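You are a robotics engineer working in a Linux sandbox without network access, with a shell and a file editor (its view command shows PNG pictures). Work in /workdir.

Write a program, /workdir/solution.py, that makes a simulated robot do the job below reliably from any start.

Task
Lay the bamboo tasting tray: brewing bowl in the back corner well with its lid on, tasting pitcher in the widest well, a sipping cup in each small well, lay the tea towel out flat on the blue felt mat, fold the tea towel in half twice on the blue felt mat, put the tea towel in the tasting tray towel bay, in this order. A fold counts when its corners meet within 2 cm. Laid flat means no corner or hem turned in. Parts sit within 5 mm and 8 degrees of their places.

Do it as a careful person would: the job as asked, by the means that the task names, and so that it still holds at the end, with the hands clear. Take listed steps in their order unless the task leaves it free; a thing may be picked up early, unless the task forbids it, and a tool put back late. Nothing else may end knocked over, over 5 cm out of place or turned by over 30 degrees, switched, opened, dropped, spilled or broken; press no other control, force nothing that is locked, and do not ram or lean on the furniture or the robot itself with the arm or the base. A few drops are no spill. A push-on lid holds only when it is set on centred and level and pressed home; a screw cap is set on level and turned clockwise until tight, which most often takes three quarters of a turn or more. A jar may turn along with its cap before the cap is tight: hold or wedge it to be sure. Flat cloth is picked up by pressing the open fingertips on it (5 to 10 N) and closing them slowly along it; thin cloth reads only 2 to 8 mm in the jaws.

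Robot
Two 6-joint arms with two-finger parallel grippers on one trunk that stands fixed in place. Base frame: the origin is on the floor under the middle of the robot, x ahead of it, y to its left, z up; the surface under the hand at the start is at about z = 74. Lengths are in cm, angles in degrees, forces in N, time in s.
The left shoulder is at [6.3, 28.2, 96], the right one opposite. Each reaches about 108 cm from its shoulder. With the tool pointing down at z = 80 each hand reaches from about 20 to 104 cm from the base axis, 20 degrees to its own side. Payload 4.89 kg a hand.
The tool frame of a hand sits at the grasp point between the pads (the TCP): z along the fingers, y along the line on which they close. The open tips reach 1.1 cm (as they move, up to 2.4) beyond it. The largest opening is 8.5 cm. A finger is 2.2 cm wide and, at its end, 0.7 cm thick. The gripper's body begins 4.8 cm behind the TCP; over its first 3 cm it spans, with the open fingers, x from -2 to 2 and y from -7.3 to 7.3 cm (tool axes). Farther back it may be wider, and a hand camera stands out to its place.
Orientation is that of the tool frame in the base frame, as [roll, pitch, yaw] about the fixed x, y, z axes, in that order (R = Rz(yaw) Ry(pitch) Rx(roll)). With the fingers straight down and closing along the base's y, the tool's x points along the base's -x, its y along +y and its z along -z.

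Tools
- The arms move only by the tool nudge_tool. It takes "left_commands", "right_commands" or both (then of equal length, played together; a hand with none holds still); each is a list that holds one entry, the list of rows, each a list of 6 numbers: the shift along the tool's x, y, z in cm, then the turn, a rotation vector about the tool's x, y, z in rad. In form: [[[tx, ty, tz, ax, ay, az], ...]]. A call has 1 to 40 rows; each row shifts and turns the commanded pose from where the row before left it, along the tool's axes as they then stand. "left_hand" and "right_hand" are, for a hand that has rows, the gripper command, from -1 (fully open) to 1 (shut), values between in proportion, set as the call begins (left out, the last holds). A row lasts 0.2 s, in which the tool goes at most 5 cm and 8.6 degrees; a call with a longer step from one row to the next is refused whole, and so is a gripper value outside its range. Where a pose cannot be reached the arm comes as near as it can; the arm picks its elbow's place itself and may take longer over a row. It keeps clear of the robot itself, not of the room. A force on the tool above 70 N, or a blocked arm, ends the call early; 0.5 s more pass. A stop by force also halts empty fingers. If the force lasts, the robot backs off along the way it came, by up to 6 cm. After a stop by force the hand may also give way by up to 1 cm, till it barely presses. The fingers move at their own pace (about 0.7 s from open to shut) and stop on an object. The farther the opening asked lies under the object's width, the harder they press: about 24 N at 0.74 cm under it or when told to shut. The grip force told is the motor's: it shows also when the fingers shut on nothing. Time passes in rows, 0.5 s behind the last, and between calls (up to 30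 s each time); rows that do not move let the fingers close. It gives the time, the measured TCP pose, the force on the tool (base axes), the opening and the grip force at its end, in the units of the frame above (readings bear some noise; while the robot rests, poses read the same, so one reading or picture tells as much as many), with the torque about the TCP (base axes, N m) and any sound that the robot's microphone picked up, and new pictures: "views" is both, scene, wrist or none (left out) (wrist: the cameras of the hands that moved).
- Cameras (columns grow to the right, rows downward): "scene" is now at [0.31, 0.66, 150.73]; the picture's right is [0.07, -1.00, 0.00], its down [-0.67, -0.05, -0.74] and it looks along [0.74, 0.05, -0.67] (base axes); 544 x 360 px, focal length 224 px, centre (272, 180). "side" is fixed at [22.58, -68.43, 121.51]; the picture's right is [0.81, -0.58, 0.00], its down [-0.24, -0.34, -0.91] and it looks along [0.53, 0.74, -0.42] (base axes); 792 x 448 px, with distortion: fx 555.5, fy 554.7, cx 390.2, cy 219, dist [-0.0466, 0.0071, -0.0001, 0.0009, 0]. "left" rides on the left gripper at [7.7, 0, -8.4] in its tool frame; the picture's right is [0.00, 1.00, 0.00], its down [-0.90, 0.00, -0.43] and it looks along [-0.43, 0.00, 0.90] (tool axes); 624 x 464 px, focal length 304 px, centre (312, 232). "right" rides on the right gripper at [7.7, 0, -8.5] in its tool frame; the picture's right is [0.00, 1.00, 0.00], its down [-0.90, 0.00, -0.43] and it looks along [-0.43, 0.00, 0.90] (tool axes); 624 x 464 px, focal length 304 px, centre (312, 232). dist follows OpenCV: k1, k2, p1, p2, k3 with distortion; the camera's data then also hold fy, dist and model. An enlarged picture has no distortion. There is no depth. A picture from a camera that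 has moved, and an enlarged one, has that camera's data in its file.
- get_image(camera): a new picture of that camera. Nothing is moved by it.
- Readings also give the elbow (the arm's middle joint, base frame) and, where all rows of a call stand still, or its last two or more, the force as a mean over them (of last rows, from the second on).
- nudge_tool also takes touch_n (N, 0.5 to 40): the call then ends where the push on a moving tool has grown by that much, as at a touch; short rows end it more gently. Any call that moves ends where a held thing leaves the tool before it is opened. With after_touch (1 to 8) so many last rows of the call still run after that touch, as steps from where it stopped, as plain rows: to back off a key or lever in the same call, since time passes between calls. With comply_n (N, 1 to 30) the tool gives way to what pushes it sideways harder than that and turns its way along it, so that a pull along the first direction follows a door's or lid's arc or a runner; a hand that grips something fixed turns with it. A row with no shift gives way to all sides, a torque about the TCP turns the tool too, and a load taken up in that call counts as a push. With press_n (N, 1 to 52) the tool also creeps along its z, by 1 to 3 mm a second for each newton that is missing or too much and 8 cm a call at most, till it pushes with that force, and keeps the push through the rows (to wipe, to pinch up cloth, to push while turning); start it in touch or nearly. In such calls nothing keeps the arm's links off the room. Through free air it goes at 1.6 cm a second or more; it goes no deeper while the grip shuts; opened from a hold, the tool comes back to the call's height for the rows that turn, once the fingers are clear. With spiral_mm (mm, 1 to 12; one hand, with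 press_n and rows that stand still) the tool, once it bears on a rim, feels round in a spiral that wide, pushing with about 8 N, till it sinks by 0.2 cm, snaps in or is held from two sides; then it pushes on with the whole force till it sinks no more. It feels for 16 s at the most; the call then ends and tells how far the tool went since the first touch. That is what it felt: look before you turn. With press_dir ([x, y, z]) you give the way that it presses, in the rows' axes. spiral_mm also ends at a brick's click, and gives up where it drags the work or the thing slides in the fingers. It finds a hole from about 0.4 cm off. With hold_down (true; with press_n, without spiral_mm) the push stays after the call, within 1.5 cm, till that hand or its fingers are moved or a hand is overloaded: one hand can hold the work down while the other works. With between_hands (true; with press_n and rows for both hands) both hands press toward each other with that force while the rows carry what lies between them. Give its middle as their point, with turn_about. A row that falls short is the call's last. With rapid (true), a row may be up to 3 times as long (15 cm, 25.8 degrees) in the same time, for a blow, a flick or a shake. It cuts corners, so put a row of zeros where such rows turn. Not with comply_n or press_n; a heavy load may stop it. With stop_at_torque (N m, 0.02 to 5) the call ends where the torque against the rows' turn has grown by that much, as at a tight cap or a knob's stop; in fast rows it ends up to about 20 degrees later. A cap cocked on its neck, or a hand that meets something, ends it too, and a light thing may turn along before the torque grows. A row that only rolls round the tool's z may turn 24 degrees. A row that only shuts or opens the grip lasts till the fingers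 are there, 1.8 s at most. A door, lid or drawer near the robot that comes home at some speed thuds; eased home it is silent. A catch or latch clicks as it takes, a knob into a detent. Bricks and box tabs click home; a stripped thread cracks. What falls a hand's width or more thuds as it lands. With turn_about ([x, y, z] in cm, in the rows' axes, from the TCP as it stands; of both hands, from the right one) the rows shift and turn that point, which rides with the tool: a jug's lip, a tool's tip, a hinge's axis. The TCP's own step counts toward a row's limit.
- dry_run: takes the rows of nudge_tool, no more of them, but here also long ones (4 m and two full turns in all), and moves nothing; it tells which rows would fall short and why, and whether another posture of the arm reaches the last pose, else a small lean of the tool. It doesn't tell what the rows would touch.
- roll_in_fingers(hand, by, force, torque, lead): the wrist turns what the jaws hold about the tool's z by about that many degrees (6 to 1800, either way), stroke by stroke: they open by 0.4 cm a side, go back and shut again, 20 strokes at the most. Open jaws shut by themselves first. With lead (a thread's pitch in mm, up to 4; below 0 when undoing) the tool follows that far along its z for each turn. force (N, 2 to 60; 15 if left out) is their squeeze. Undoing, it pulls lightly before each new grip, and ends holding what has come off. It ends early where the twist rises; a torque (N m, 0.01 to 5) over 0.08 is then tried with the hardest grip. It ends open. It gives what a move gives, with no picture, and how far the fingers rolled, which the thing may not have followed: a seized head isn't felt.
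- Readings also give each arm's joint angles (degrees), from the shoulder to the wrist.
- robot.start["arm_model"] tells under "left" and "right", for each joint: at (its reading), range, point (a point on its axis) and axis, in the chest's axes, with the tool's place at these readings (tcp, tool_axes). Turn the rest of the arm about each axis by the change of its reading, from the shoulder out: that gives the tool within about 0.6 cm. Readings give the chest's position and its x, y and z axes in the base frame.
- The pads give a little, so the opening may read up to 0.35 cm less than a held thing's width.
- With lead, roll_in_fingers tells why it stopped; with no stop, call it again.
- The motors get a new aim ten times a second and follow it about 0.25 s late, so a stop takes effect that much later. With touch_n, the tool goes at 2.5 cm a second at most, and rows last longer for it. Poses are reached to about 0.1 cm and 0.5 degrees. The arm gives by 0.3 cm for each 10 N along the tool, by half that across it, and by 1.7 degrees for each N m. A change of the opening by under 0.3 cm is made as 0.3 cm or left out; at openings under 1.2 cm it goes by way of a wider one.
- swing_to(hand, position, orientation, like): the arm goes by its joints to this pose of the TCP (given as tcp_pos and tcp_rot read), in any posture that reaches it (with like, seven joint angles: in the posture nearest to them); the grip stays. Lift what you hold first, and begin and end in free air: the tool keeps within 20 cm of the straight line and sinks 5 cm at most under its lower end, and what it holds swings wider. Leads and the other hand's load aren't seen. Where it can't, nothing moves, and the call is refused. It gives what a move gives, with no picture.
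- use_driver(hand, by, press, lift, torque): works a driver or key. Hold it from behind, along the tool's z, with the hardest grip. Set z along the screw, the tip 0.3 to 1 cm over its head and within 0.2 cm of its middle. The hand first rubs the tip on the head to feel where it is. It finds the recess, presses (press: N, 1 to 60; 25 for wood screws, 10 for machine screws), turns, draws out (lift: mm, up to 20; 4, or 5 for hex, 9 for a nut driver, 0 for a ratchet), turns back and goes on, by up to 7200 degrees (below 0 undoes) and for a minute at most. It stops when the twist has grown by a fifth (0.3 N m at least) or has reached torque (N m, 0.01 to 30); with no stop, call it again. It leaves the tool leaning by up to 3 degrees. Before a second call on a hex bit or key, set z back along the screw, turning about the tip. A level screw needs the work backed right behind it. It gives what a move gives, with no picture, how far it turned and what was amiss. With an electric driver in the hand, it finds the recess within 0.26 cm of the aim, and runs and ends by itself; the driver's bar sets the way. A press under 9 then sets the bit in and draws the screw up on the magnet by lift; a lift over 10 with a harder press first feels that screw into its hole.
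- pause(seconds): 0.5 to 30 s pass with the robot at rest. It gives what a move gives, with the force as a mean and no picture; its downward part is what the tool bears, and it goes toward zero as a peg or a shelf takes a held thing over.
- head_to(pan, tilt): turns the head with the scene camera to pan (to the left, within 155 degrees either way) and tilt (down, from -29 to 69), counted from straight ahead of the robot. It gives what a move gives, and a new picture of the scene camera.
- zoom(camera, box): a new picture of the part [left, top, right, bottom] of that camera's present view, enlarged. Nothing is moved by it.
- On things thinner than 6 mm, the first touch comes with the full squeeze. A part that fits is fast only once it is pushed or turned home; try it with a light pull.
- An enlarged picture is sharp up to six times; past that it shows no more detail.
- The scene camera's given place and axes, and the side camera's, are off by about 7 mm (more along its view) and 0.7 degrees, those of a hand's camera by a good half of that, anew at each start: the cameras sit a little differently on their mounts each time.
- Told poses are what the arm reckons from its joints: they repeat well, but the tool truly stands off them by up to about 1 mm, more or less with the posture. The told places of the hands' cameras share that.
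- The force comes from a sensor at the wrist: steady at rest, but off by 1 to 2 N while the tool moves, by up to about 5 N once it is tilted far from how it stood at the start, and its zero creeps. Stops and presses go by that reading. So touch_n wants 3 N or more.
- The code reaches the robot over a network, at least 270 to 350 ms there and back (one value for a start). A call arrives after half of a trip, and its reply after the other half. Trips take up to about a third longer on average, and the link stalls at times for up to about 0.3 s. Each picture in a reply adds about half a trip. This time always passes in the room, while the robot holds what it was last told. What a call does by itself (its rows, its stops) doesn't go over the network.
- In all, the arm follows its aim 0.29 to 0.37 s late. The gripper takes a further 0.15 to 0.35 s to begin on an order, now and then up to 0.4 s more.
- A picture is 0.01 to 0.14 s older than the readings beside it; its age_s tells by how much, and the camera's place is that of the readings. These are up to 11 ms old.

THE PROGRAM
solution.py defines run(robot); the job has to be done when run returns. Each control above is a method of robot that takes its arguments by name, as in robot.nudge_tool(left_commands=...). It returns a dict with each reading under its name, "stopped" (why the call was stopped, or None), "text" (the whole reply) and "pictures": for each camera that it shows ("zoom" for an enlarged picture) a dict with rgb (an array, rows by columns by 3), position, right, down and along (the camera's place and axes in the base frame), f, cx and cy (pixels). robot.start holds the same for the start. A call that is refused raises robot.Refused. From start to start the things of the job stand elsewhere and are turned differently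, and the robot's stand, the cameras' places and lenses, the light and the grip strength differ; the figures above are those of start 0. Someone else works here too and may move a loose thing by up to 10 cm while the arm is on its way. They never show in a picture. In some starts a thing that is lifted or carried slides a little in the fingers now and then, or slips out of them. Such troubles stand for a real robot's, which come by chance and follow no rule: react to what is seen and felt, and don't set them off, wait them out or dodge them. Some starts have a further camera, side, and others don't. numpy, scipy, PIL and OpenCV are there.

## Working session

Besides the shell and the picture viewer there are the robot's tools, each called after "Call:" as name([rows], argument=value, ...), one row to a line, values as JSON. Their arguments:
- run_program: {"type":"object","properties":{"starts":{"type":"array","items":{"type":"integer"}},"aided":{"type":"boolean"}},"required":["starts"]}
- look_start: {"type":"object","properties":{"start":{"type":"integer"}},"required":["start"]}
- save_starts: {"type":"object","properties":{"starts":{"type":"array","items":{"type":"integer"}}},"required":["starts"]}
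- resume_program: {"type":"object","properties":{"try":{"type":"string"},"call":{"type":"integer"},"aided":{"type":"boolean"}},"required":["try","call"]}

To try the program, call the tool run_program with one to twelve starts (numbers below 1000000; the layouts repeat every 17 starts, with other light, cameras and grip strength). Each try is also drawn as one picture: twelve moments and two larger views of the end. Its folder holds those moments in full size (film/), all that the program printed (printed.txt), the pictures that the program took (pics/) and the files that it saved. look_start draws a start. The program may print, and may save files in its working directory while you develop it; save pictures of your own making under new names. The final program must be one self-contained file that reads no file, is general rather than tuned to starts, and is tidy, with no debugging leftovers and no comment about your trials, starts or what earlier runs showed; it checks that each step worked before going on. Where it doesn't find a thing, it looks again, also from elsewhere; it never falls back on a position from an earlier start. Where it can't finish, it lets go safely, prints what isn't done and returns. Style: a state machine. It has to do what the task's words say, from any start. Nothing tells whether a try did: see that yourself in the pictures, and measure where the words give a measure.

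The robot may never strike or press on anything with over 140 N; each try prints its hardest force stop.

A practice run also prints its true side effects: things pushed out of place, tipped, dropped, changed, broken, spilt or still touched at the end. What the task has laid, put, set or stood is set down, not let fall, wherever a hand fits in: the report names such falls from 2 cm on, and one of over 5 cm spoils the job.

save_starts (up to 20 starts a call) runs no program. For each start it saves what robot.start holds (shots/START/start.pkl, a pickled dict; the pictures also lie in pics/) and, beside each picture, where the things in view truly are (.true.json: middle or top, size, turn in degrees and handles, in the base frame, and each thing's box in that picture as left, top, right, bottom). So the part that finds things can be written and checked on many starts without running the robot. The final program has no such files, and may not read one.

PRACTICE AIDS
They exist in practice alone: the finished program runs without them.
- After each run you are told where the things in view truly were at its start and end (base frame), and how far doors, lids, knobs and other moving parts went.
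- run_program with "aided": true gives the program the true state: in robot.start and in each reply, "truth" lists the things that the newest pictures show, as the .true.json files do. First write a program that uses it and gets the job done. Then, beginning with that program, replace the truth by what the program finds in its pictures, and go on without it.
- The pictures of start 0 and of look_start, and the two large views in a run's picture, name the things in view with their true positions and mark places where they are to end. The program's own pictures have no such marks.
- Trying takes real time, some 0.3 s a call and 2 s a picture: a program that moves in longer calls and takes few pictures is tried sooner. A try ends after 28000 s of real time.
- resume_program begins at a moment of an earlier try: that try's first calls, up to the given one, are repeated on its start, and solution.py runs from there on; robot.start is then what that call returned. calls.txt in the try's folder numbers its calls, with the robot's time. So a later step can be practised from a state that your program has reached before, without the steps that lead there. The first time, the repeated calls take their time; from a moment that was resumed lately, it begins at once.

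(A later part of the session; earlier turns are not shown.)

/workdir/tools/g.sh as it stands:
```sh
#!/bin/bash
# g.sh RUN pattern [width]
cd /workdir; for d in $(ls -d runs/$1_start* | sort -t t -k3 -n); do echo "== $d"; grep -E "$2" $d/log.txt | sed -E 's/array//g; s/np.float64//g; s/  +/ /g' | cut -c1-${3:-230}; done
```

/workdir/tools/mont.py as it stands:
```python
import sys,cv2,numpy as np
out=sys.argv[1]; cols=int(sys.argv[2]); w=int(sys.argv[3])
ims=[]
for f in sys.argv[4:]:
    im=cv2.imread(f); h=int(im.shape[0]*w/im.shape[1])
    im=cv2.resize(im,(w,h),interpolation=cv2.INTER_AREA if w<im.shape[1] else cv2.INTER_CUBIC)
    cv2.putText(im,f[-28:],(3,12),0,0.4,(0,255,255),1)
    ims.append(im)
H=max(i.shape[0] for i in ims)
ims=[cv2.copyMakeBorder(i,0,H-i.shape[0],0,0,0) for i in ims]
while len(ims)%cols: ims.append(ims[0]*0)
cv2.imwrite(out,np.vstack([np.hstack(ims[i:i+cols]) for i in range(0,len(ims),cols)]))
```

Call:
run_program(starts=[0,1,2,3,4,5,6,7,8,9,10,11], aided=true)

```text
start 0: the program ran to its end; ended at 242 s after 119 calls; force stops 0; side effects: none; picture: runs/027_start0/film.png
truly, at the start (base frame, cm): bamboo tasting tray middle [73.7, 30.3, 75.1], turned -91.0 degrees; brewing bowl middle [91.9, 48.8, 76.4], turned -7.0 degrees; tasting pitcher middle [90.9, 25.2, 76.4], turned -3.0 degrees; sipping cup middle [91.5, 16.2, 75.4], turned 2.0 degrees; sipping cup middle [104.1, 18.1, 75.4], turned -13.0 degrees; brewing bowl lid middle [96.8, 34.3, 75.3], turned 4.0 degrees; tea towel middle [77.4, -31.9, 75.4], its own corners [[80.0, -33.5, 74.1], [85.5, -37.3, 74.1], [72.6, -39.1, 74.1], [66.9, -22.2, 74.7]], 37% lying open; blue felt mat top [81.0, -5.5, 74.4], turned -90.0 degrees; tasting tray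 towel bay top [73.6, 23.5, 74.6], turned -91.0 degrees; bamboo size sign middle [74.0, -56.0, 80.9], turned -85.0 degrees
truly, at the end (base frame, cm): bamboo tasting tray middle [73.7, 30.3, 75.1], turned -91.0 degrees; brewing bowl middle [91.9, 48.8, 76.4], turned -7.0 degrees; tasting pitcher middle [90.9, 25.2, 76.4], turned -3.0 degrees; sipping cup middle [91.5, 16.2, 75.4], turned 2.0 degrees; sipping cup middle [104.1, 18.1, 75.4], turned -13.0 degrees; brewing bowl lid middle [96.8, 34.3, 75.3], turned 4.0 degrees; tea towel middle [68.6, -4.2, 74.2], its own corners [[56.5, -11.2, 70.6], [82.0, -11.3, 74.5], [82.3, -10.8, 74.7], [56.4, -11.1, 71.5]], 48% lying open; blue felt mat top [81.0, -5.5, 74.4], turned -90.0 degrees; tasting tray towel bay top [73.6, 23.5, 74.6], turned -91.0 degrees

start 1: the program ran to its end; ended at 246 s after 120 calls; force stops 0; side effects: none; picture: runs/027_start1/film.png
truly, at the start (base frame, cm): bamboo tasting tray middle [72.2, 36.6, 75.1], turned -86.0 degrees; brewing bowl middle [93.8, 48.5, 76.4], turned 17.0 degrees; tasting pitcher middle [94.2, 27.5, 76.4], turned -7.0 degrees; sipping cup middle [89.0, 16.7, 75.4], turned 9.0 degrees; sipping cup middle [104.8, 15.4, 75.4], turned -21.0 degrees; brewing bowl lid middle [96.0, 35.7, 75.3], turned 3.0 degrees; tea towel middle [77.4, -31.9, 75.4], its own corners [[80.0, -33.5, 74.1], [85.5, -37.3, 74.1], [72.6, -39.1, 74.1], [66.9, -22.2, 74.7]], 37% lying open; blue felt mat top [81.0, -5.5, 74.4], turned -90.0 degrees; tasting tray towel bay top [72.7, 29.8, 74.6], turned -86.0 degrees; bamboo size sign middle [74.0, -56.0, 80.9], turned -85.0 degrees; folded green t-shirt middle [74.3, -55.7, 77.1], turned -89.0 degrees; folded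 green t-shirt middle [75.4, -56.4, 75.0], turned -91.0 degrees
truly, at the end (base frame, cm): bamboo tasting tray middle [72.2, 36.6, 75.1], turned -86.0 degrees; brewing bowl middle [93.8, 48.5, 76.4], turned 17.0 degrees; tasting pitcher middle [94.2, 27.5, 76.4], turned -7.0 degrees; sipping cup middle [89.0, 16.7, 75.4], turned 9.0 degrees; sipping cup middle [104.8, 15.4, 75.4], turned -21.0 degrees; brewing bowl lid middle [96.0, 35.7, 75.3], turned 3.0 degrees; tea towel middle [67.8, -3.8, 74.2], its own corners [[56.2, -10.6, 69.6], [80.8, -11.8, 74.5], [81.5, -9.6, 74.7], [55.7, -8.9, 71.2]], 50% lying open; blue felt mat top [81.0, -5.5, 74.4], turned -90.0 degrees; tasting tray towel bay top [72.7, 29.8, 74.6], turned -86.0 degrees

start 2: the program ran to its end; ended at 186 s after 92 calls; force stops 0; side effects: none; picture: runs/027_start2/film.png
truly, at the start (base frame, cm): bamboo tasting tray middle [74.0, 32.7, 75.1], turned -86.0 degrees; brewing bowl middle [93.2, 45.3, 76.4], turned 11.0 degrees; tasting pitcher middle [94.6, 27.7, 76.4], turned -10.0 degrees; sipping cup middle [90.8, 19.5, 75.4], turned -14.0 degrees; sipping cup middle [101.0, 17.4, 75.4], turned 21.0 degrees; brewing bowl lid middle [96.8, 35.9, 75.3], turned 2.0 degrees; tea towel middle [77.4, -31.9, 75.4], its own corners [[80.0, -33.5, 74.1], [85.5, -37.3, 74.1], [72.6, -39.1, 74.1], [66.9, -22.2, 74.7]], 37% lying open; blue felt mat top [81.0, -5.5, 74.4], turned -90.0 degrees; tasting tray towel bay top [74.4, 25.9, 74.6], turned -86.0 degrees
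truly, at the end (base frame, cm): bamboo tasting tray middle [74.0, 32.7, 75.1], turned -86.0 degrees; brewing bowl middle [93.2, 45.3, 76.4], turned 11.0 degrees; tasting pitcher middle [94.6, 27.7, 76.4], turned -10.0 degrees; sipping cup middle [90.8, 19.5, 75.4], turned -14.0 degrees; sipping cup middle [101.0, 17.4, 75.4], turned 21.0 degrees; brewing bowl lid middle [96.8, 35.9, 75.3], turned 2.0 degrees; tea towel middle [78.7, -7.2, 74.7], its own corners [[63.9, -12.7, 74.5], [91.1, -15.1, 74.5], [93.7, -12.6, 74.5], [66.6, -13.8, 74.5]], 52% lying open; blue felt mat top [81.0, -5.5, 74.4], turned -90.0 degrees; tasting tray towel bay top [74.4, 25.9, 74.6], turned -86.0 degrees; bamboo size sign middle [74.0, -56.0, 80.9], turned -85.0 degrees

start 3: the program ran to its end; ended at 262 s after 132 calls; force stops 0; side effects: none; picture: runs/027_start3/film.png
truly, at the start (base frame, cm): bamboo tasting tray middle [72.8, 36.4, 75.1], turned -96.0 degrees; brewing bowl middle [94.2, 49.5, 76.4], turned -22.0 degrees; tasting pitcher middle [92.6, 27.2, 76.4], turned -4.0 degrees; sipping cup middle [91.0, 15.9, 75.4], turned 3.0 degrees; sipping cup middle [103.6, 7.7, 75.4], turned -34.0 degrees; brewing bowl lid middle [95.3, 38.0, 75.3], turned -14.0 degrees; tea towel middle [77.4, -31.9, 75.4], its own corners [[80.0, -33.5, 74.1], [85.5, -37.3, 74.1], [72.6, -39.1, 74.1], [66.9, -22.2, 74.7]], 37% lying open; blue felt mat top [81.0, -5.5, 74.4], turned -90.0 degrees; tasting tray towel bay top [72.1, 29.6, 74.6], turned -96.0 degrees; bamboo size sign middle [74.0, -56.0, 80.9], turned -85.0 degrees; folded green t-shirt middle [74.3, -55.7, 77.1], turned -89.0 degrees; folded green t-shirt middle [75.4, -56.4, 75.0], turned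 -91.0 degrees
truly, at the end (base frame, cm): bamboo tasting tray middle [72.8, 36.4, 75.1], turned -96.0 degrees; brewing bowl middle [94.2, 49.5, 76.4], turned -22.0 degrees; tasting pitcher middle [92.6, 27.2, 76.4], turned -4.0 degrees; sipping cup middle [91.0, 15.9, 75.4], turned 3.0 degrees; sipping cup middle [103.6, 7.7, 75.4], turned -34.0 degrees; brewing bowl lid middle [95.3, 38.0, 75.3], turned -14.0 degrees; tea towel middle [65.0, -4.1, 73.1], its own corners [[57.5, -11.9, 66.8], [77.7, -10.3, 74.5], [77.8, -10.4, 74.7], [57.5, -11.5, 66.8]], 38% lying open; blue felt mat top [81.0, -5.5, 74.4], turned -90.0 degrees; tasting tray towel bay top [72.1, 29.6, 74.6], turned -96.0 degrees

start 4: the program ran to its end; ended at 242 s after 119 calls; force stops 0; side effects: none; picture: runs/027_start4/film.png
truly, at the start (base frame, cm): bamboo tasting tray middle [71.6, 35.5, 75.1], turned -88.0 degrees; brewing bowl middle [101.4, 36.8, 76.4], turned -3.0 degrees; tasting pitcher middle [87.8, 26.3, 76.4], turned 12.0 degrees; sipping cup middle [91.0, 16.3, 75.4], turned 5.0 degrees; sipping cup middle [96.4, 24.9, 75.4], turned -22.0 degrees; brewing bowl lid middle [91.4, 40.0, 75.3], turned 3.0 degrees; tea towel middle [77.4, -31.9, 75.4], its own corners [[80.0, -33.5, 74.1], [85.5, -37.3, 74.1], [72.6, -39.1, 74.1], [66.9, -22.2, 74.7]], 37% lying open; blue felt mat top [81.0, -5.5, 74.4], turned -90.0 degrees; tasting tray towel bay top [71.8, 28.7, 74.6], turned -88.0 degrees; bamboo size sign middle [74.0, -56.0, 80.9], turned -85.0 degrees; folded green t-shirt middle [74.3, -55.7, 77.1], turned -89.0 degrees; folded green t-shirt middle [75.4, -56.4, 75.0], turned -91.0 degrees
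truly, at the end (base frame, cm): bamboo tasting tray middle [71.6, 35.5, 75.1], turned -88.0 degrees; brewing bowl middle [101.4, 36.8, 76.4], turned -3.0 degrees; tasting pitcher middle [87.8, 26.3, 76.4], turned 12.0 degrees; sipping cup middle [91.0, 16.3, 75.4], turned 5.0 degrees; sipping cup middle [96.4, 24.9, 75.4], turned -22.0 degrees; brewing bowl lid middle [91.4, 40.0, 75.3], turned 3.0 degrees; tea towel middle [68.9, -3.7, 74.3], its own corners [[56.3, -10.2, 70.8], [82.0, -11.0, 74.5], [82.8, -10.0, 74.7], [56.2, -10.3, 72.4]], 49% lying open; blue felt mat top [81.0, -5.5, 74.4], turned -90.0 degrees; tasting tray towel bay top [71.8, 28.7, 74.6], turned -88.0 degrees

start 5: the program ran to its end; ended at 240 s after 117 calls; force stops 0; side effects: none; picture: runs/027_start5/film.png
truly, at the start (base frame, cm): bamboo tasting tray middle [73.3, 36.4, 75.1], turned -94.0 degrees; brewing bowl middle [97.3, 47.7, 76.4], turned 16.0 degrees; tasting pitcher middle [94.0, 28.0, 76.4], turned 0.0 degrees; sipping cup middle [91.6, 17.1, 75.4], turned 4.0 degrees; sipping cup middle [100.4, 19.0, 75.4], turned 5.0 degrees; brewing bowl lid middle [97.5, 35.9, 75.3], turned 3.0 degrees; tea towel middle [77.4, -31.9, 75.4], its own corners [[80.0, -33.5, 74.1], [85.5, -37.3, 74.1], [72.6, -39.1, 74.1], [66.9, -22.2, 74.7]], 37% lying open; blue felt mat top [81.0, -5.5, 74.4], turned -90.0 degrees; tasting tray towel bay top [72.8, 29.6, 74.6], turned -94.0 degrees
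truly, at the end (base frame, cm): bamboo tasting tray middle [73.3, 36.4, 75.1], turned -94.0 degrees; brewing bowl middle [97.3, 47.7, 76.4], turned 16.0 degrees; tasting pitcher middle [94.0, 28.0, 76.4], turned 0.0 degrees; sipping cup middle [91.6, 17.1, 75.4], turned 4.0 degrees; sipping cup middle [100.4, 19.0, 75.4], turned 5.0 degrees; brewing bowl lid middle [97.5, 35.9, 75.3], turned 3.0 degrees; tea towel middle [69.0, -4.3, 74.3], its own corners [[56.3, -11.0, 71.3], [82.2, -11.4, 74.5], [83.0, -10.5, 74.7], [55.8, -10.4, 73.4]], 49% lying open; blue felt mat top [81.0, -5.5, 74.4], turned -90.0 degrees; tasting tray towel bay top [72.8, 29.6, 74.6], turned -94.0 degrees

start 6: the program ran to its end; ended at 249 s after 122 calls; force stops 0; side effects: none; picture: runs/027_start6/film.png
truly, at the start (base frame, cm): bamboo tasting tray middle [72.8, 34.3, 75.1], turned -91.0 degrees; brewing bowl middle [97.0, 44.5, 76.4], turned -24.0 degrees; tasting pitcher middle [93.6, 26.7, 76.4], turned 4.0 degrees; sipping cup middle [89.1, 18.6, 75.4], turned -23.0 degrees; sipping cup middle [103.5, 18.4, 75.4], turned -5.0 degrees; brewing bowl lid middle [95.8, 35.2, 75.3], turned 4.0 degrees; tea towel middle [77.4, -31.9, 75.4], its own corners [[80.0, -33.5, 74.1], [85.5, -37.3, 74.1], [72.6, -39.1, 74.1], [66.9, -22.2, 74.7]], 37% lying open; blue felt mat top [81.0, -5.5, 74.4], turned -90.0 degrees; tasting tray towel bay top [72.6, 27.5, 74.6], turned -91.0 degrees; bamboo size sign middle [74.0, -56.0, 80.9], turned -85.0 degrees; folded green t-shirt middle [74.3, -55.7, 77.1], turned -89.0 degrees
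truly, at the end (base frame, cm): bamboo tasting tray middle [72.8, 34.3, 75.1], turned -91.0 degrees; brewing bowl middle [97.0, 44.5, 76.4], turned -24.0 degrees; tasting pitcher middle [93.6, 26.7, 76.4], turned 4.0 degrees; sipping cup middle [89.1, 18.6, 75.4], turned -23.0 degrees; sipping cup middle [103.5, 18.4, 75.4], turned -5.0 degrees; brewing bowl lid middle [95.8, 35.2, 75.3], turned 4.0 degrees; tea towel middle [67.5, -4.0, 73.8], its own corners [[58.3, -8.1, 67.8], [58.1, -10.6, 68.4], [81.9, -10.6, 74.5], [81.1, -10.7, 74.7]], 43% lying open; blue felt mat top [81.0, -5.5, 74.4], turned -90.0 degrees; tasting tray towel bay top [72.6, 27.5, 74.6], turned -91.0 degrees

start 7: the program ran to its end; ended at 249 s after 122 calls; force stops 0; side effects: none; picture: runs/027_start7/film.png
truly, at the start (base frame, cm): bamboo tasting tray middle [74.0, 35.4, 75.1], turned -88.0 degrees; brewing bowl middle [92.3, 44.0, 76.4], turned 4.0 degrees; tasting pitcher middle [91.5, 27.5, 76.4], turned -6.0 degrees; sipping cup middle [90.3, 15.4, 75.4], turned -2.0 degrees; sipping cup middle [104.9, 16.1, 75.4], turned 22.0 degrees; brewing bowl lid middle [94.0, 35.7, 75.3], turned -6.0 degrees; tea towel middle [77.4, -31.9, 75.4], its own corners [[80.0, -33.5, 74.1], [85.5, -37.3, 74.1], [72.6, -39.1, 74.1], [66.9, -22.2, 74.7]], 37% lying open; blue felt mat top [81.0, -5.5, 74.4], turned -90.0 degrees; tasting tray towel bay top [74.2, 28.6, 74.6], turned -88.0 degrees
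truly, at the end (base frame, cm): bamboo tasting tray middle [74.0, 35.4, 75.1], turned -88.0 degrees; brewing bowl middle [92.3, 44.0, 76.4], turned 4.0 degrees; tasting pitcher middle [91.5, 27.5, 76.4], turned -6.0 degrees; sipping cup middle [90.3, 15.4, 75.4], turned -2.0 degrees; sipping cup middle [104.9, 16.1, 75.4], turned 22.0 degrees; brewing bowl lid middle [94.0, 35.7, 75.3], turned -6.0 degrees; tea towel middle [67.8, -4.5, 73.9], its own corners [[57.6, -10.6, 69.0], [57.9, -11.3, 69.1], [82.3, -10.3, 74.5], [82.3, -10.1, 74.7]], 44% lying open; blue felt mat top [81.0, -5.5, 74.4], turned -90.0 degrees; tasting tray towel bay top [74.2, 28.6, 74.6], turned -88.0 degrees

start 8: the program ran to its end; ended at 228 s after 118 calls; force stops 0; side effects: none; picture: runs/027_start8/film.png
truly, at the start (base frame, cm): bamboo tasting tray middle [74.0, 32.0, 75.1], turned -90.0 degrees; brewing bowl middle [96.0, 47.1, 76.4], turned -3.0 degrees; tasting pitcher middle [91.9, 27.1, 76.4], turned -2.0 degrees; sipping cup middle [91.3, 14.8, 75.4], turned -3.0 degrees; sipping cup middle [100.4, 12.9, 75.4], turned 26.0 degrees; brewing bowl lid middle [92.5, 35.7, 75.3], turned 27.0 degrees; tea towel middle [77.4, -31.9, 75.4], its own corners [[80.0, -33.5, 74.1], [85.5, -37.3, 74.1], [72.6, -39.1, 74.1], [66.9, -22.2, 74.7]], 37% lying open; blue felt mat top [81.0, -5.5, 74.4], turned -90.0 degrees; tasting tray towel bay top [74.0, 25.2, 74.6], turned -90.0 degrees; bamboo size sign middle [74.0, -56.0, 80.9], turned -85.0 degrees; folded green t-shirt middle [74.3, -55.7, 77.1], turned -89.0 degrees; folded green t-shirt middle [75.4, -56.4, 75.0], turned -91.0 degrees
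truly, at the end (base frame, cm): bamboo tasting tray middle [74.0, 32.0, 75.1], turned -90.0 degrees; brewing bowl middle [96.0, 47.1, 76.4], turned -3.0 degrees; tasting pitcher middle [91.9, 27.1, 76.4], turned -2.0 degrees; sipping cup middle [91.3, 14.8, 75.4], turned -3.0 degrees; sipping cup middle [100.4, 12.9, 75.4], turned 26.0 degrees; brewing bowl lid middle [92.5, 35.7, 75.3], turned 27.0 degrees; tea towel middle [67.9, -3.9, 74.1], its own corners [[56.7, -11.7, 70.3], [81.3, -10.4, 74.5], [82.2, -8.8, 74.6], [55.8, -11.0, 72.9]], 46% lying open; blue felt mat top [81.0, -5.5, 74.4], turned -90.0 degrees; tasting tray towel bay top [74.0, 25.2, 74.6], turned -90.0 degrees

start 9: the program ran to its end; ended at 220 s after 115 calls; force stops 0; side effects: none; picture: runs/027_start9/film.png
truly, at the start (base frame, cm): bamboo tasting tray middle [74.6, 33.8, 75.1], turned -89.0 degrees; brewing bowl middle [97.5, 47.7, 76.4], turned -1.0 degrees; tasting pitcher middle [94.3, 27.3, 76.4], turned -4.0 degrees; sipping cup middle [91.3, 14.4, 75.4], turned -11.0 degrees; sipping cup middle [101.4, 19.7, 75.4], turned -2.0 degrees; brewing bowl lid middle [91.2, 39.7, 75.3], turned 1.0 degrees; tea towel middle [77.4, -31.9, 75.4], its own corners [[80.0, -33.5, 74.1], [85.5, -37.3, 74.1], [72.6, -39.1, 74.1], [66.9, -22.2, 74.7]], 37% lying open; blue felt mat top [81.0, -5.5, 74.4], turned -90.0 degrees; tasting tray towel bay top [74.7, 27.0, 74.6], turned -89.0 degrees
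truly, at the end (base frame, cm): bamboo tasting tray middle [74.6, 33.8, 75.1], turned -89.0 degrees; brewing bowl middle [97.5, 47.7, 76.4], turned -1.0 degrees; tasting pitcher middle [94.3, 27.3, 76.4], turned -4.0 degrees; sipping cup middle [91.3, 14.4, 75.4], turned -11.0 degrees; sipping cup middle [101.4, 19.7, 75.4], turned -2.0 degrees; brewing bowl lid middle [91.2, 39.7, 75.3], turned 1.0 degrees; tea towel middle [68.7, -4.1, 74.3], its own corners [[56.3, -10.3, 70.7], [81.6, -11.8, 74.5], [82.3, -11.1, 74.7], [56.1, -10.4, 72.3]], 48% lying open; blue felt mat top [81.0, -5.5, 74.4], turned -90.0 degrees; tasting tray towel bay top [74.7, 27.0, 74.6], turned -89.0 degrees

start 10: the program ran to its end; ended at 277 s after 134 calls; force stops 0; side effects: none; picture: runs/027_start10/film.png
truly, at the start (base frame, cm): bamboo tasting tray middle [72.3, 32.0, 75.1], turned -94.0 degrees; brewing bowl middle [94.5, 45.7, 76.4], turned 5.0 degrees; tasting pitcher middle [90.5, 24.4, 76.4], turned -9.0 degrees; sipping cup middle [89.6, 16.9, 75.4], turned -2.0 degrees; sipping cup middle [99.0, 15.8, 75.4], turned 11.0 degrees; brewing bowl lid middle [96.7, 35.4, 75.3], turned -15.0 degrees; tea towel middle [77.4, -31.9, 75.4], its own corners [[80.0, -33.5, 74.1], [85.5, -37.3, 74.1], [72.6, -39.1, 74.1], [66.9, -22.2, 74.7]], 37% lying open; blue felt mat top [81.0, -5.5, 74.4], turned -90.0 degrees; tasting tray towel bay top [71.8, 25.2, 74.6], turned -94.0 degrees
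truly, at the end (base frame, cm): bamboo tasting tray middle [72.3, 32.0, 75.1], turned -94.0 degrees; brewing bowl middle [94.5, 45.7, 76.4], turned 5.0 degrees; tasting pitcher middle [90.5, 24.4, 76.4], turned -9.0 degrees; sipping cup middle [89.6, 16.9, 75.4], turned -2.0 degrees; sipping cup middle [99.0, 15.8, 75.4], turned 11.0 degrees; brewing bowl lid middle [96.7, 35.4, 75.3], turned -15.0 degrees; tea towel middle [69.9, -4.0, 74.3], its own corners [[57.2, -10.1, 71.3], [57.4, -10.4, 71.3], [84.6, -10.3, 74.5], [84.9, -9.9, 74.7]], 47% lying open; blue felt mat top [81.0, -5.5, 74.4], turned -90.0 degrees; tasting tray towel bay top [71.8, 25.2, 74.6], turned -94.0 degrees

start 11: the program ran to its end; ended at 241 s after 118 calls; force stops 0; side effects: none; picture: runs/027_start11/film.png
truly, at the start (base frame, cm): bamboo tasting tray middle [73.4, 36.6, 75.1], turned -89.0 degrees; brewing bowl middle [98.4, 43.9, 76.4], turned 2.0 degrees; tasting pitcher middle [94.1, 27.2, 76.4], turned -5.0 degrees; sipping cup middle [90.1, 15.4, 75.4], turned -16.0 degrees; sipping cup middle [102.1, 9.8, 75.4], turned -13.0 degrees; brewing bowl lid middle [90.5, 35.5, 75.3], turned 1.0 degrees; tea towel middle [77.4, -31.9, 75.4], its own corners [[80.0, -33.5, 74.1], [85.5, -37.3, 74.1], [72.6, -39.1, 74.1], [66.9, -22.2, 74.7]], 37% lying open; blue felt mat top [81.0, -5.5, 74.4], turned -90.0 degrees; tasting tray towel bay top [73.6, 29.8, 74.6], turned -89.0 degrees; bamboo size sign middle [74.0, -56.0, 80.9], turned -85.0 degrees; folded green t-shirt middle [74.3, -55.7, 77.1], turned -89.0 degrees; folded green t-shirt middle [75.4, -56.4, 75.0], turned -91.0 degrees
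truly, at the end (base frame, cm): bamboo tasting tray middle [73.4, 36.6, 75.1], turned -89.0 degrees; brewing bowl middle [98.4, 43.9, 76.4], turned 2.0 degrees; tasting pitcher middle [94.1, 27.2, 76.4], turned -5.0 degrees; sipping cup middle [90.1, 15.4, 75.4], turned -16.0 degrees; sipping cup middle [102.1, 9.8, 75.4], turned -13.0 degrees; brewing bowl lid middle [90.5, 35.5, 75.3], turned 1.0 degrees; tea towel middle [67.5, -4.2, 73.8], its own corners [[56.9, -9.4, 68.1], [58.0, -10.8, 68.4], [82.1, -10.5, 74.6], [79.9, -10.0, 74.6]], 42% lying open; blue felt mat top [81.0, -5.5, 74.4], turned -90.0 degrees; tasting tray towel bay top [73.6, 29.8, 74.6], turned -89.0 degrees
```

```bash
cd /workdir && tools/g.sh 027 "^PRINT|^LOOK|^CLAMP|^CRASH|^END" 125 | head -75
```

```text
== runs/027_start0
LOOK 37 spread_towel area 285 [ 75.22 -30.24] 23.7 [18.32 20.9 ] fill 0.74 True max 6.7 0.37 78.1 {'01': 6.7} [[80.0, -33.5, 
LOOK 58 fold_once area 807 [79.59 -6.27] 3.3 [30.15 27.34] fill 0.98 True max 0 1.0 75.4 {} [[93.5, 8.3, 74.5], [95.0, -19.0,
LOOK 74 slide_strip area 401 [78.56 -6.26] 0.0 [28.1 14.64] fill 0.98 True max 0.7 0.5 75.7 {'03': 0.5, '12': 0.7} [[64.5, -1
LOOK 87 slide_strip area 388 [69.73 -5.31] 1.3 [27.25 14.84] fill 0.96 True max 1.2 0.5 75.1 {'03': 1.2, '12': 0.4} [[56.5, -
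PRINT slide_strip: the fingers did not catch the towel
LOOK 103 slide_strip area 365 [69.87 -4.72] 0.7 [26.02 14.85] fill 0.94 True max 1.0 0.48 75.6 {'03': 1.0, '12': 0.5} [[56.3,
PRINT slide_strip: the fingers did not catch the towel
LOOK 119 slide_strip area 363 [69.96 -4.19] -0.1 [25.6 14.65] fill 0.97 True max 0.9 0.48 75.5 {'03': 0.9, '12': 0.6} [[56.5,
PRINT Not done: fold it in half again; put it in the bay
END 3 {'find_mat': 1, 'calibrate_cameras': 1, 'inspect_tray': 1, 'find_towel': 1, 'inspect_towel': 6, 'spread_towel': 1, 'fol
== runs/027_start1
LOOK 37 spread_towel area 279 [ 75.32 -30.26] 23.2 [18.26 20.72] fill 0.74 True max 6.7 0.37 78.1 {'01': 6.7} [[80.0, -33.5, 
LOOK 60 fold_once area 790 [79.67 -5.93] 3.6 [30.05 27.42] fill 0.96 True max 0 0.98 75.8 {} [[93.2, 8.7, 74.7], [95.2, -18.7
LOOK 78 slide_strip area 395 [78.58 -6.29] -0.1 [27.78 14.54] fill 0.98 True max 0.5 0.5 75.6 {'03': 0.5, '12': 0.4} [[64.5, 
LOOK 91 slide_strip area 375 [69.62 -5.34] 0.4 [26.6 14.81] fill 0.95 True max 1.6 0.49 75.2 {'03': 1.6, '12': 0.3} [[56.5, -
PRINT slide_strip: the fingers did not catch the towel
LOOK 107 slide_strip area 379 [69.01 -4.77] -0.0 [27.74 14.87] fill 0.92 True max 2.2 0.49 76.0 {'03': 2.2, '12': 1.5} [[56.3
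LOOK 120 slide_strip area 366 [68.09 -4.17] -2.5 [27.39 15. ] fill 0.89 True max 2.4 0.5 75.9 {'03': 2.4, '12': 2.3} [[56.2, 
PRINT Not done: fold it in half again; put it in the bay
END 3 {'find_mat': 1, 'calibrate_cameras': 1, 'inspect_tray': 1, 'find_towel': 1, 'inspect_towel': 6, 'spread_towel': 1, 'fol
== runs/027_start2
LOOK 37 spread_towel area 280 [ 75.3 -30.12] 23.7 [18.33 20.75] fill 0.74 True max 6.7 0.37 78.1 {'01': 6.7} [[80.0, -33.5, 7
LOOK 60 fold_once area 781 [80.27 -7.15] -0.2 [30.05 27.16] fill 0.96 True max 0 0.98 76.4 {} [[95.1, 6.5, 74.5], [94.2, -21.
LOOK 76 spread_towel area 413 [78.82 -6.78] -2.2 [29.53 15.25] fill 0.92 True max 3.8 0.53 76.6 {'03': 2.4, '12': 3.8} [[63.7
PRINT spread_towel: the fingers did not catch the towel
LOOK 92 spread_towel area 409 [78.94 -7.17] -2.2 [29.64 14.97] fill 0.92 True max 3.6 0.52 76.1 {'03': 2.9, '12': 3.6} [[63.9
PRINT Not done: lay the towel out flat on the mat; fold the towel in half; fold it in half again; put it in the bay
END 1 {'find_mat': 1, 'calibrate_cameras': 1, 'inspect_tray': 1, 'find_towel': 1, 'inspect_towel': 4, 'spread_towel': 3, 'fol
== runs/027_start3
LOOK 37 spread_towel area 282 [ 75.29 -30.13] 23.9 [18.29 20.81] fill 0.74 True max 6.7 0.37 78.1 {'01': 6.7} [[80.0, -33.5, 
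LOOK 59 fold_once area 804 [79.55 -5.86] 3.6 [29.97 27.4 ] fill 0.98 True max 0 0.99 75.3 {} [[93.3, 8.6, 74.5], [95.0, -18.6
LOOK 74 slide_strip area 406 [78.54 -5.95] 0.8 [28.08 14.79] fill 0.98 True max 0.5 0.52 75.6 {'03': 0.5, '12': 0.4} [[64.8, 
LOOK 87 slide_strip area 380 [70.09 -4.72] 2.4 [27.57 14.82] fill 0.93 True max 0.6 0.48 76.8 {'03': 0.6, '12': 0.4} [[56.4, 
LOOK 101 slide_strip area 342 [69.53 -4.29] 0.0 [24.26 14.76] fill 0.96 True max 0.7 0.45 76.0 {'03': 0.7, '12': 0.4} [[56.4,
LOOK 115 spread_towel area 309 [68.57 -3.78] 1.8 [21.88 14.76] fill 0.96 True max 1.7 0.4 76.3 {'03': 1.7, '12': 1.4} [[57.1,
PRINT spread_towel: the fingers did not catch the towel
LOOK 132 spread_towel area 282 [67.63 -3.66] 2.4 [19.97 14.78] fill 0.96 True max 0.4 0.38 75.4 {'03': 0.4, '12': 0.2} [[57.5
PRINT Not done: lay the towel out flat on the mat; fold the towel in half; fold it in half again; put it in the bay
END 1 {'find_mat': 1, 'calibrate_cameras': 1, 'inspect_tray': 1, 'find_towel': 1, 'inspect_towel': 7, 'spread_towel': 3, 'fol
== runs/027_start4
LOOK 37 spread_towel area 281 [ 75.36 -30.05] 23.6 [18.32 20.83] fill 0.74 True max 6.7 0.37 78.1 {'01': 6.7} [[80.0, -33.5, 
LOOK 60 fold_once area 793 [79.75 -6.01] 3.7 [29.98 27.43] fill 0.96 True max 0 0.98 75.7 {} [[93.3, 8.6, 74.5], [95.3, -18.8
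LOOK 74 slide_strip area 403 [78.84 -5.92] 0.0 [27.97 14.76] fill 0.98 True max 0.8 0.51 75.8 {'03': 0.5, '12': 0.8} [[64.9, 
LOOK 87 slide_strip area 386 [69.48 -4.99] 2.0 [27.5 14.82] fill 0.95 True max 1.6 0.49 75.2 {'03': 1.6, '12': 0.5} [[56.5, -
PRINT slide_strip: the fingers did not catch the towel
LOOK 103 slide_strip area 386 [69.66 -4.29] 0.7 [27.6 14.92] fill 0.94 True max 1.8 0.5 75.9 {'03': 1.8, '12': 1.3} [[56.2, -
PRINT slide_strip: the fingers did not catch the towel
LOOK 119 slide_strip area 376 [69.84 -3.55] -1.3 [26.61 14.92] fill 0.95 True max 1.6 0.49 75.7 {'03': 1.6, '12': 1.3} [[56.3
PRINT Not done: fold it in half again; put it in the bay
END 3 {'find_mat': 1, 'calibrate_cameras': 1, 'inspect_tray': 1, 'find_towel': 1, 'inspect_towel': 6, 'spread_towel': 1, 'fol
== runs/027_start5
LOOK 37 spread_towel area 280 [ 75.46 -30.22] 23.4 [18.21 20.82] fill 0.74 True max 6.7 0.37 78.1 {'01': 6.7} [[80.0, -33.5, 
LOOK 58 fold_once area 795 [79.86 -6.22] 3.4 [30.09 27.45] fill 0.96 True max 0 0.98 75.6 {} [[93.5, 8.4, 74.5], [95.2, -18.8
LOOK 72 slide_strip area 405 [78.89 -6.08] 0.6 [27.94 14.81] fill 0.98 True max 1.6 0.51 75.8 {'03': 1.6, '12': 0.8} [[64.8, 
LOOK 85 slide_strip area 381 [69.74 -5.25] 1.2 [26.86 14.87] fill 0.95 True max 2.1 0.5 75.3 {'03': 2.1, '12': 0.4} [[56.5, -
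PRINT slide_strip: the fingers did not catch the towel
LOOK 101 slide_strip area 386 [69.94 -4.82] 0.9 [27.35 14.86] fill 0.95 True max 2.4 0.49 75.9 {'03': 2.4, '12': 1.4} [[56.5,
PRINT slide_strip: the fingers did not catch the towel
LOOK 117 slide_strip area 384 [69.88 -4.16] -0.8 [26.98 14.96] fill 0.95 True max 2.2 0.49 75.8 {'03': 2.2, '12': 1.2} [[56.3
PRINT Not done: fold it in half again; put it in the bay
END 3 {'find_mat': 1, 'calibrate_cameras': 1, 'inspect_tray': 1, 'find_towel': 1, 'inspect_towel': 6, 'spread_towel': 1, 'fol
== runs/027_start6
LOOK 37 spread_towel area 282 [ 75.36 -30.17] 23.7 [18.36 20.86] fill 0.74 True max 6.7 0.37 78.1 {'01': 6.7} [[80.0, -33.5, 
LOOK 59 spread_towel area 714 [80.32 -5.8 ] 1.6 [31.14 25.83] fill 0.89 True max 0 0.89 77.2 {} [[94.8, 7.2, 74.5], [94.7, -1
LOOK 77 fold_once area 778 [78.63 -5.33] -0.3 [26.46 29.91] fill 0.98 True max 0 0.97 75.8 {} [[65.6, 9.2, 74.5], [91.8, 9.1,
LOOK 96 slide_strip area 395 [78.55 -5.57] 0.0 [30.25 13.44] fill 0.97 True max 0.6 0.49 75.8 {'01': 0.4, '23': 0.6} [[64.0, 
LOOK 109 slide_strip area 361 [71.39 -4.8 ] 0.0 [27.57 13.65] fill 0.96 True max 0.4 0.46 75.5 {'01': 0.4, '23': 0.2} [[57.1,
LOOK 122 spread_towel area 326 [69.83 -4.08] -0.5 [24.34 13.75] fill 0.97 True max 2.6 0.43 75.4 {'01': 2.6, '23': 0.8} [[58.
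PRINT Not done: lay the towel out flat on the mat; fold the towel in half; fold it in half again; put it in the bay
END 1 {'find_mat': 1, 'calibrate_cameras': 1, 'inspect_tray': 1, 'find_towel': 1, 'inspect_towel': 6, 'spread_towel': 3, 'fol
== runs/027_start7
LOOK 37 spread_towel area 278 [ 75.23 -30.26] 23.4 [18.26 20.73] fill 0.73 True max 6.7 0.37 78.1 {'01': 6.7} [[80.0, -33.5, 
LOOK 58 spread_towel area 743 [79.47 -5.07] 7.7 [30.98 26.74] fill 0.90 True max 0 0.93 77.2 {} [[93.4, 8.9, 74.5], [94.7, -1
LOOK 78 fold_once area 771 [78.59 -5.64] -0.0 [26.5 29.64] fill 0.98 True max 0 0.95 75.7 {} [[65.5, 8.8, 74.5], [91.7, 9.0, 
```

```bash
cd /workdir && python3 tools/mont.py out/m.png 6 300 $(for s in 0 1 2 3 4 5 6 7 8 9 10 11; do ls runs/027_start$s/v_*.png | sed -n 2p; done) $(ls runs/027_start2/v_*.png | sed -n 3p) $(for s in 6 7 10 11; do ls runs/027_start$s/v_*.png | sed -n 3p; done) && grep -E "^LOOK|TOOK|tw " runs/027_start2/log.txt | cut -c1-250 | head -12; sed -n '/^LOOK 60/,/^LOOK 76/p' runs/027_start2/log.txt | cut -c1-200
```

```text
      tw [[80.0, -33.5, 74.1], [85.5, -37.3, 74.1], [72.6, -39.1, 74.1], [66.9, -22.2, 74.7]] 78.1 0.37
LOOK 37 spread_towel area 280 [ 75.3  -30.12] 23.7 [18.33 20.75] fill 0.74 True max 6.7 0.37 78.1 {'01': 6.7} [[80.0, -33.5, 74.1], [85.5, -37.3, 74.1], [72.6, -39.1, 74.1], [66.9, -22.2, 74.7]]
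      tw [[80.0, -33.5, 74.1], [85.5, -37.3, 74.1], [72.6, -39.4, 74.1], [66.9, -22.2, 74.7]] 78.1 0.37
      tw [[80.0, -33.6, 74.1], [85.6, -37.3, 74.1], [72.6, -39.5, 74.0], [67.0, -22.2, 74.8]] 78.2 0.37
      tw [[80.0, -33.6, 74.1], [85.6, -37.3, 74.1], [72.0, -40.3, 74.0], [67.8, -23.0, 75.7]] 78.2 0.37
      tw [[80.0, -33.6, 74.1], [85.6, -37.3, 74.2], [72.1, -40.3, 74.1], [67.8, -22.9, 75.8]] 78.2 0.37
TOOK [(0.16, 35.6), (0.16, 35.8)]
      tw [[81.3, 5.4, 77.4], [82.5, -18.0, 77.1], [77.5, -14.9, 104.5], [80.9, 4.0, 106.7]] 106.7 0.12
      tw [[80.4, 5.3, 77.4], [83.6, -18.7, 77.4], [77.6, -14.6, 104.6], [80.9, 4.0, 106.6]] 106.6 0.13
      tw [[79.8, 5.1, 77.4], [84.0, -18.8, 77.4], [77.8, -15.1, 104.6], [80.9, 4.6, 106.6]] 106.6 0.12
      tw [[79.7, 5.1, 77.3], [83.6, -19.0, 77.3], [77.8, -15.3, 104.6], [80.9, 4.6, 106.6]] 106.6 0.12
      tw [[79.1, 4.8, 77.4], [83.3, -19.4, 77.4], [77.8, -15.5, 104.7], [81.0, 5.0, 106.6]] 106.7 0.11
LOOK 60 fold_once area 781 [80.27 -7.15] -0.2 [30.05 27.16] fill 0.96 True max 0 0.98 76.4 {} [[95.1, 6.5, 74.5], [94.2, -21.0, 74.5], [65.7, -19.4, 74.6], [65.5, 6.1, 74.8]]
  [61 t=120.6 241s n=22 ] l [80.07, 4.69, 81.71] F[-0.5, 0.0, 0.0] w=4.06 g=0.0 r [79.34, -18.94, 81.61] F[0.1, 0.9, 0.0] w=4.02 g=0.1 
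  [62 pic left]
  [63 pic right]
  [64 t=124.6 247s n=10 {'touch_n': 4}] l [80.16, 4.74, 77.1] F[-0.1, -0.1, 0.2] w=4.06 g=0.1 r [79.27, -18.9, 77.13] F[0.3, 1.1, 0.2] w=4.02 g=0.2 
  [65 t=126.3 250s n=4 {'press_n': 7.0}] l [80.19, 4.72, 76.75] F[-1.7, 0.4, 9.1] w=4.1 g=1.4 r [79.29, -18.9, 76.79] F[-1.4, -0.1, 9.2] w=4.06 g=0.7 
      tw [[95.1, 6.5, 74.5], [94.1, -21.0, 74.5], [65.7, -19.4, 74.6], [65.5, 6.1, 74.8]] 76.4 0.98
  [66 t=132.6 271s n=2 {'press_n': 7.0}] l [80.25, 4.69, 76.91] F[0.9, -0.2, 7.2] w=0.23 g=35.6 r [79.41, -18.84, 76.98] F[1.1, 0.6, 6.9] w=0.23 g=5.8 
      tw [[93.5, 6.8, 74.5], [93.0, -21.0, 74.5], [68.3, -21.5, 74.5], [67.2, 6.1, 74.6]] 76.3 0.89
  [67 t=133.9 277s n=2 ] l [80.21, 4.68, 77.12] F[0.2, -0.2, 0.2] w=0.23 g=36.6 r [79.28, -18.84, 77.09] F[0.2, 0.7, 0.8] w=0.23 g=5.9 
      tw [[93.5, 6.8, 74.5], [93.0, -21.0, 74.5], [68.3, -21.5, 74.5], [67.1, 6.1, 74.6]] 76.2 0.89
  [68 t=135.8 282s n=1 ] r [79.29, -18.84, 77.12] F[0.0, 0.6, 0.5] w=0.59 g=0.1 
      tw [[93.5, 6.8, 74.5], [93.0, -21.0, 74.5], [68.2, -21.5, 74.5], [67.1, 6.1, 74.6]] 76.2 0.89
  [69 t=137.6 287s n=2 ] r [79.29, -18.84, 77.12] F[0.1, 0.8, -0.1] w=0.16 g=35.1 
TOOK [(0.23, 35.5), (0.16, 35.1)]
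  [70 t=143.4 313s n=24 ] l [66.72, -17.56, 91.95] F[-0.3, 0.1, -0.2] w=0.23 g=35.2 r [90.22, -17.68, 92.0] F[0.4, 0.6, -0.4] w=0.16 g=34.9 
      tw [[64.2, -17.9, 76.4], [90.8, -15.7, 75.0], [93.1, -16.0, 78.6], [66.2, -17.6, 76.1]] 90.9 0.13
  [71 t=148.8 336s n=22 ] l [66.68, 0.69, 77.97] F[0.1, 0.8, -0.4] w=0.23 g=36.4 r [89.67, 0.37, 77.84] F[1.4, -0.8, -0.3] w=0.16 g=34.7 
      tw [[63.7, -12.8, 74.6], [91.2, -14.3, 74.5], [93.6, -11.3, 74.5], [66.0, -13.3, 75.0]] 77.0 0.52
  [72 t=150.8 344s n=2 ] l [66.68, 0.68, 77.98] F[-0.2, 0.9, -0.3] w=2.65 g=0.2 r [89.67, 0.35, 77.86] F[1.1, -0.4, 0.3] w=2.57 g=0.1 
      tw [[63.7, -12.8, 74.6], [91.2, -14.3, 74.5], [93.6, -11.3, 74.5], [66.0, -13.3, 74.9]] 76.1 0.51
  [73 t=153.4 350s n=8 ] l [66.69, 1.45, 85.93] F[-0.2, 1.2, -0.3] w=2.65 g=0.0 r [89.02, 0.83, 85.73] F[1.1, -0.1, -0.9] w=2.57 g=0.0 
  [74 t=157.2 354s n=14 ] l [79.0, 5.63, 103.32] F[-0.5, -0.2, 0.2] w=8.5 g=0.1 r [78.89, -16.53, 103.33] F[0.5, 0.9, -0.2] w=8.5 g=0.0 
  [75 pic left]
  [76 pic right]
LOOK 76 spread_towel area 413 [78.82 -6.78] -2.2 [29.53 15.25] fill 0.92 True max 3.8 0.53 76.6 {'03': 2.4, '12': 3.8} [[63.7, -12.8, 74.6], [91.2, -14.3, 74.5], [93.6, -11.3, 74.5], [66.0, -13.3, 74.
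```

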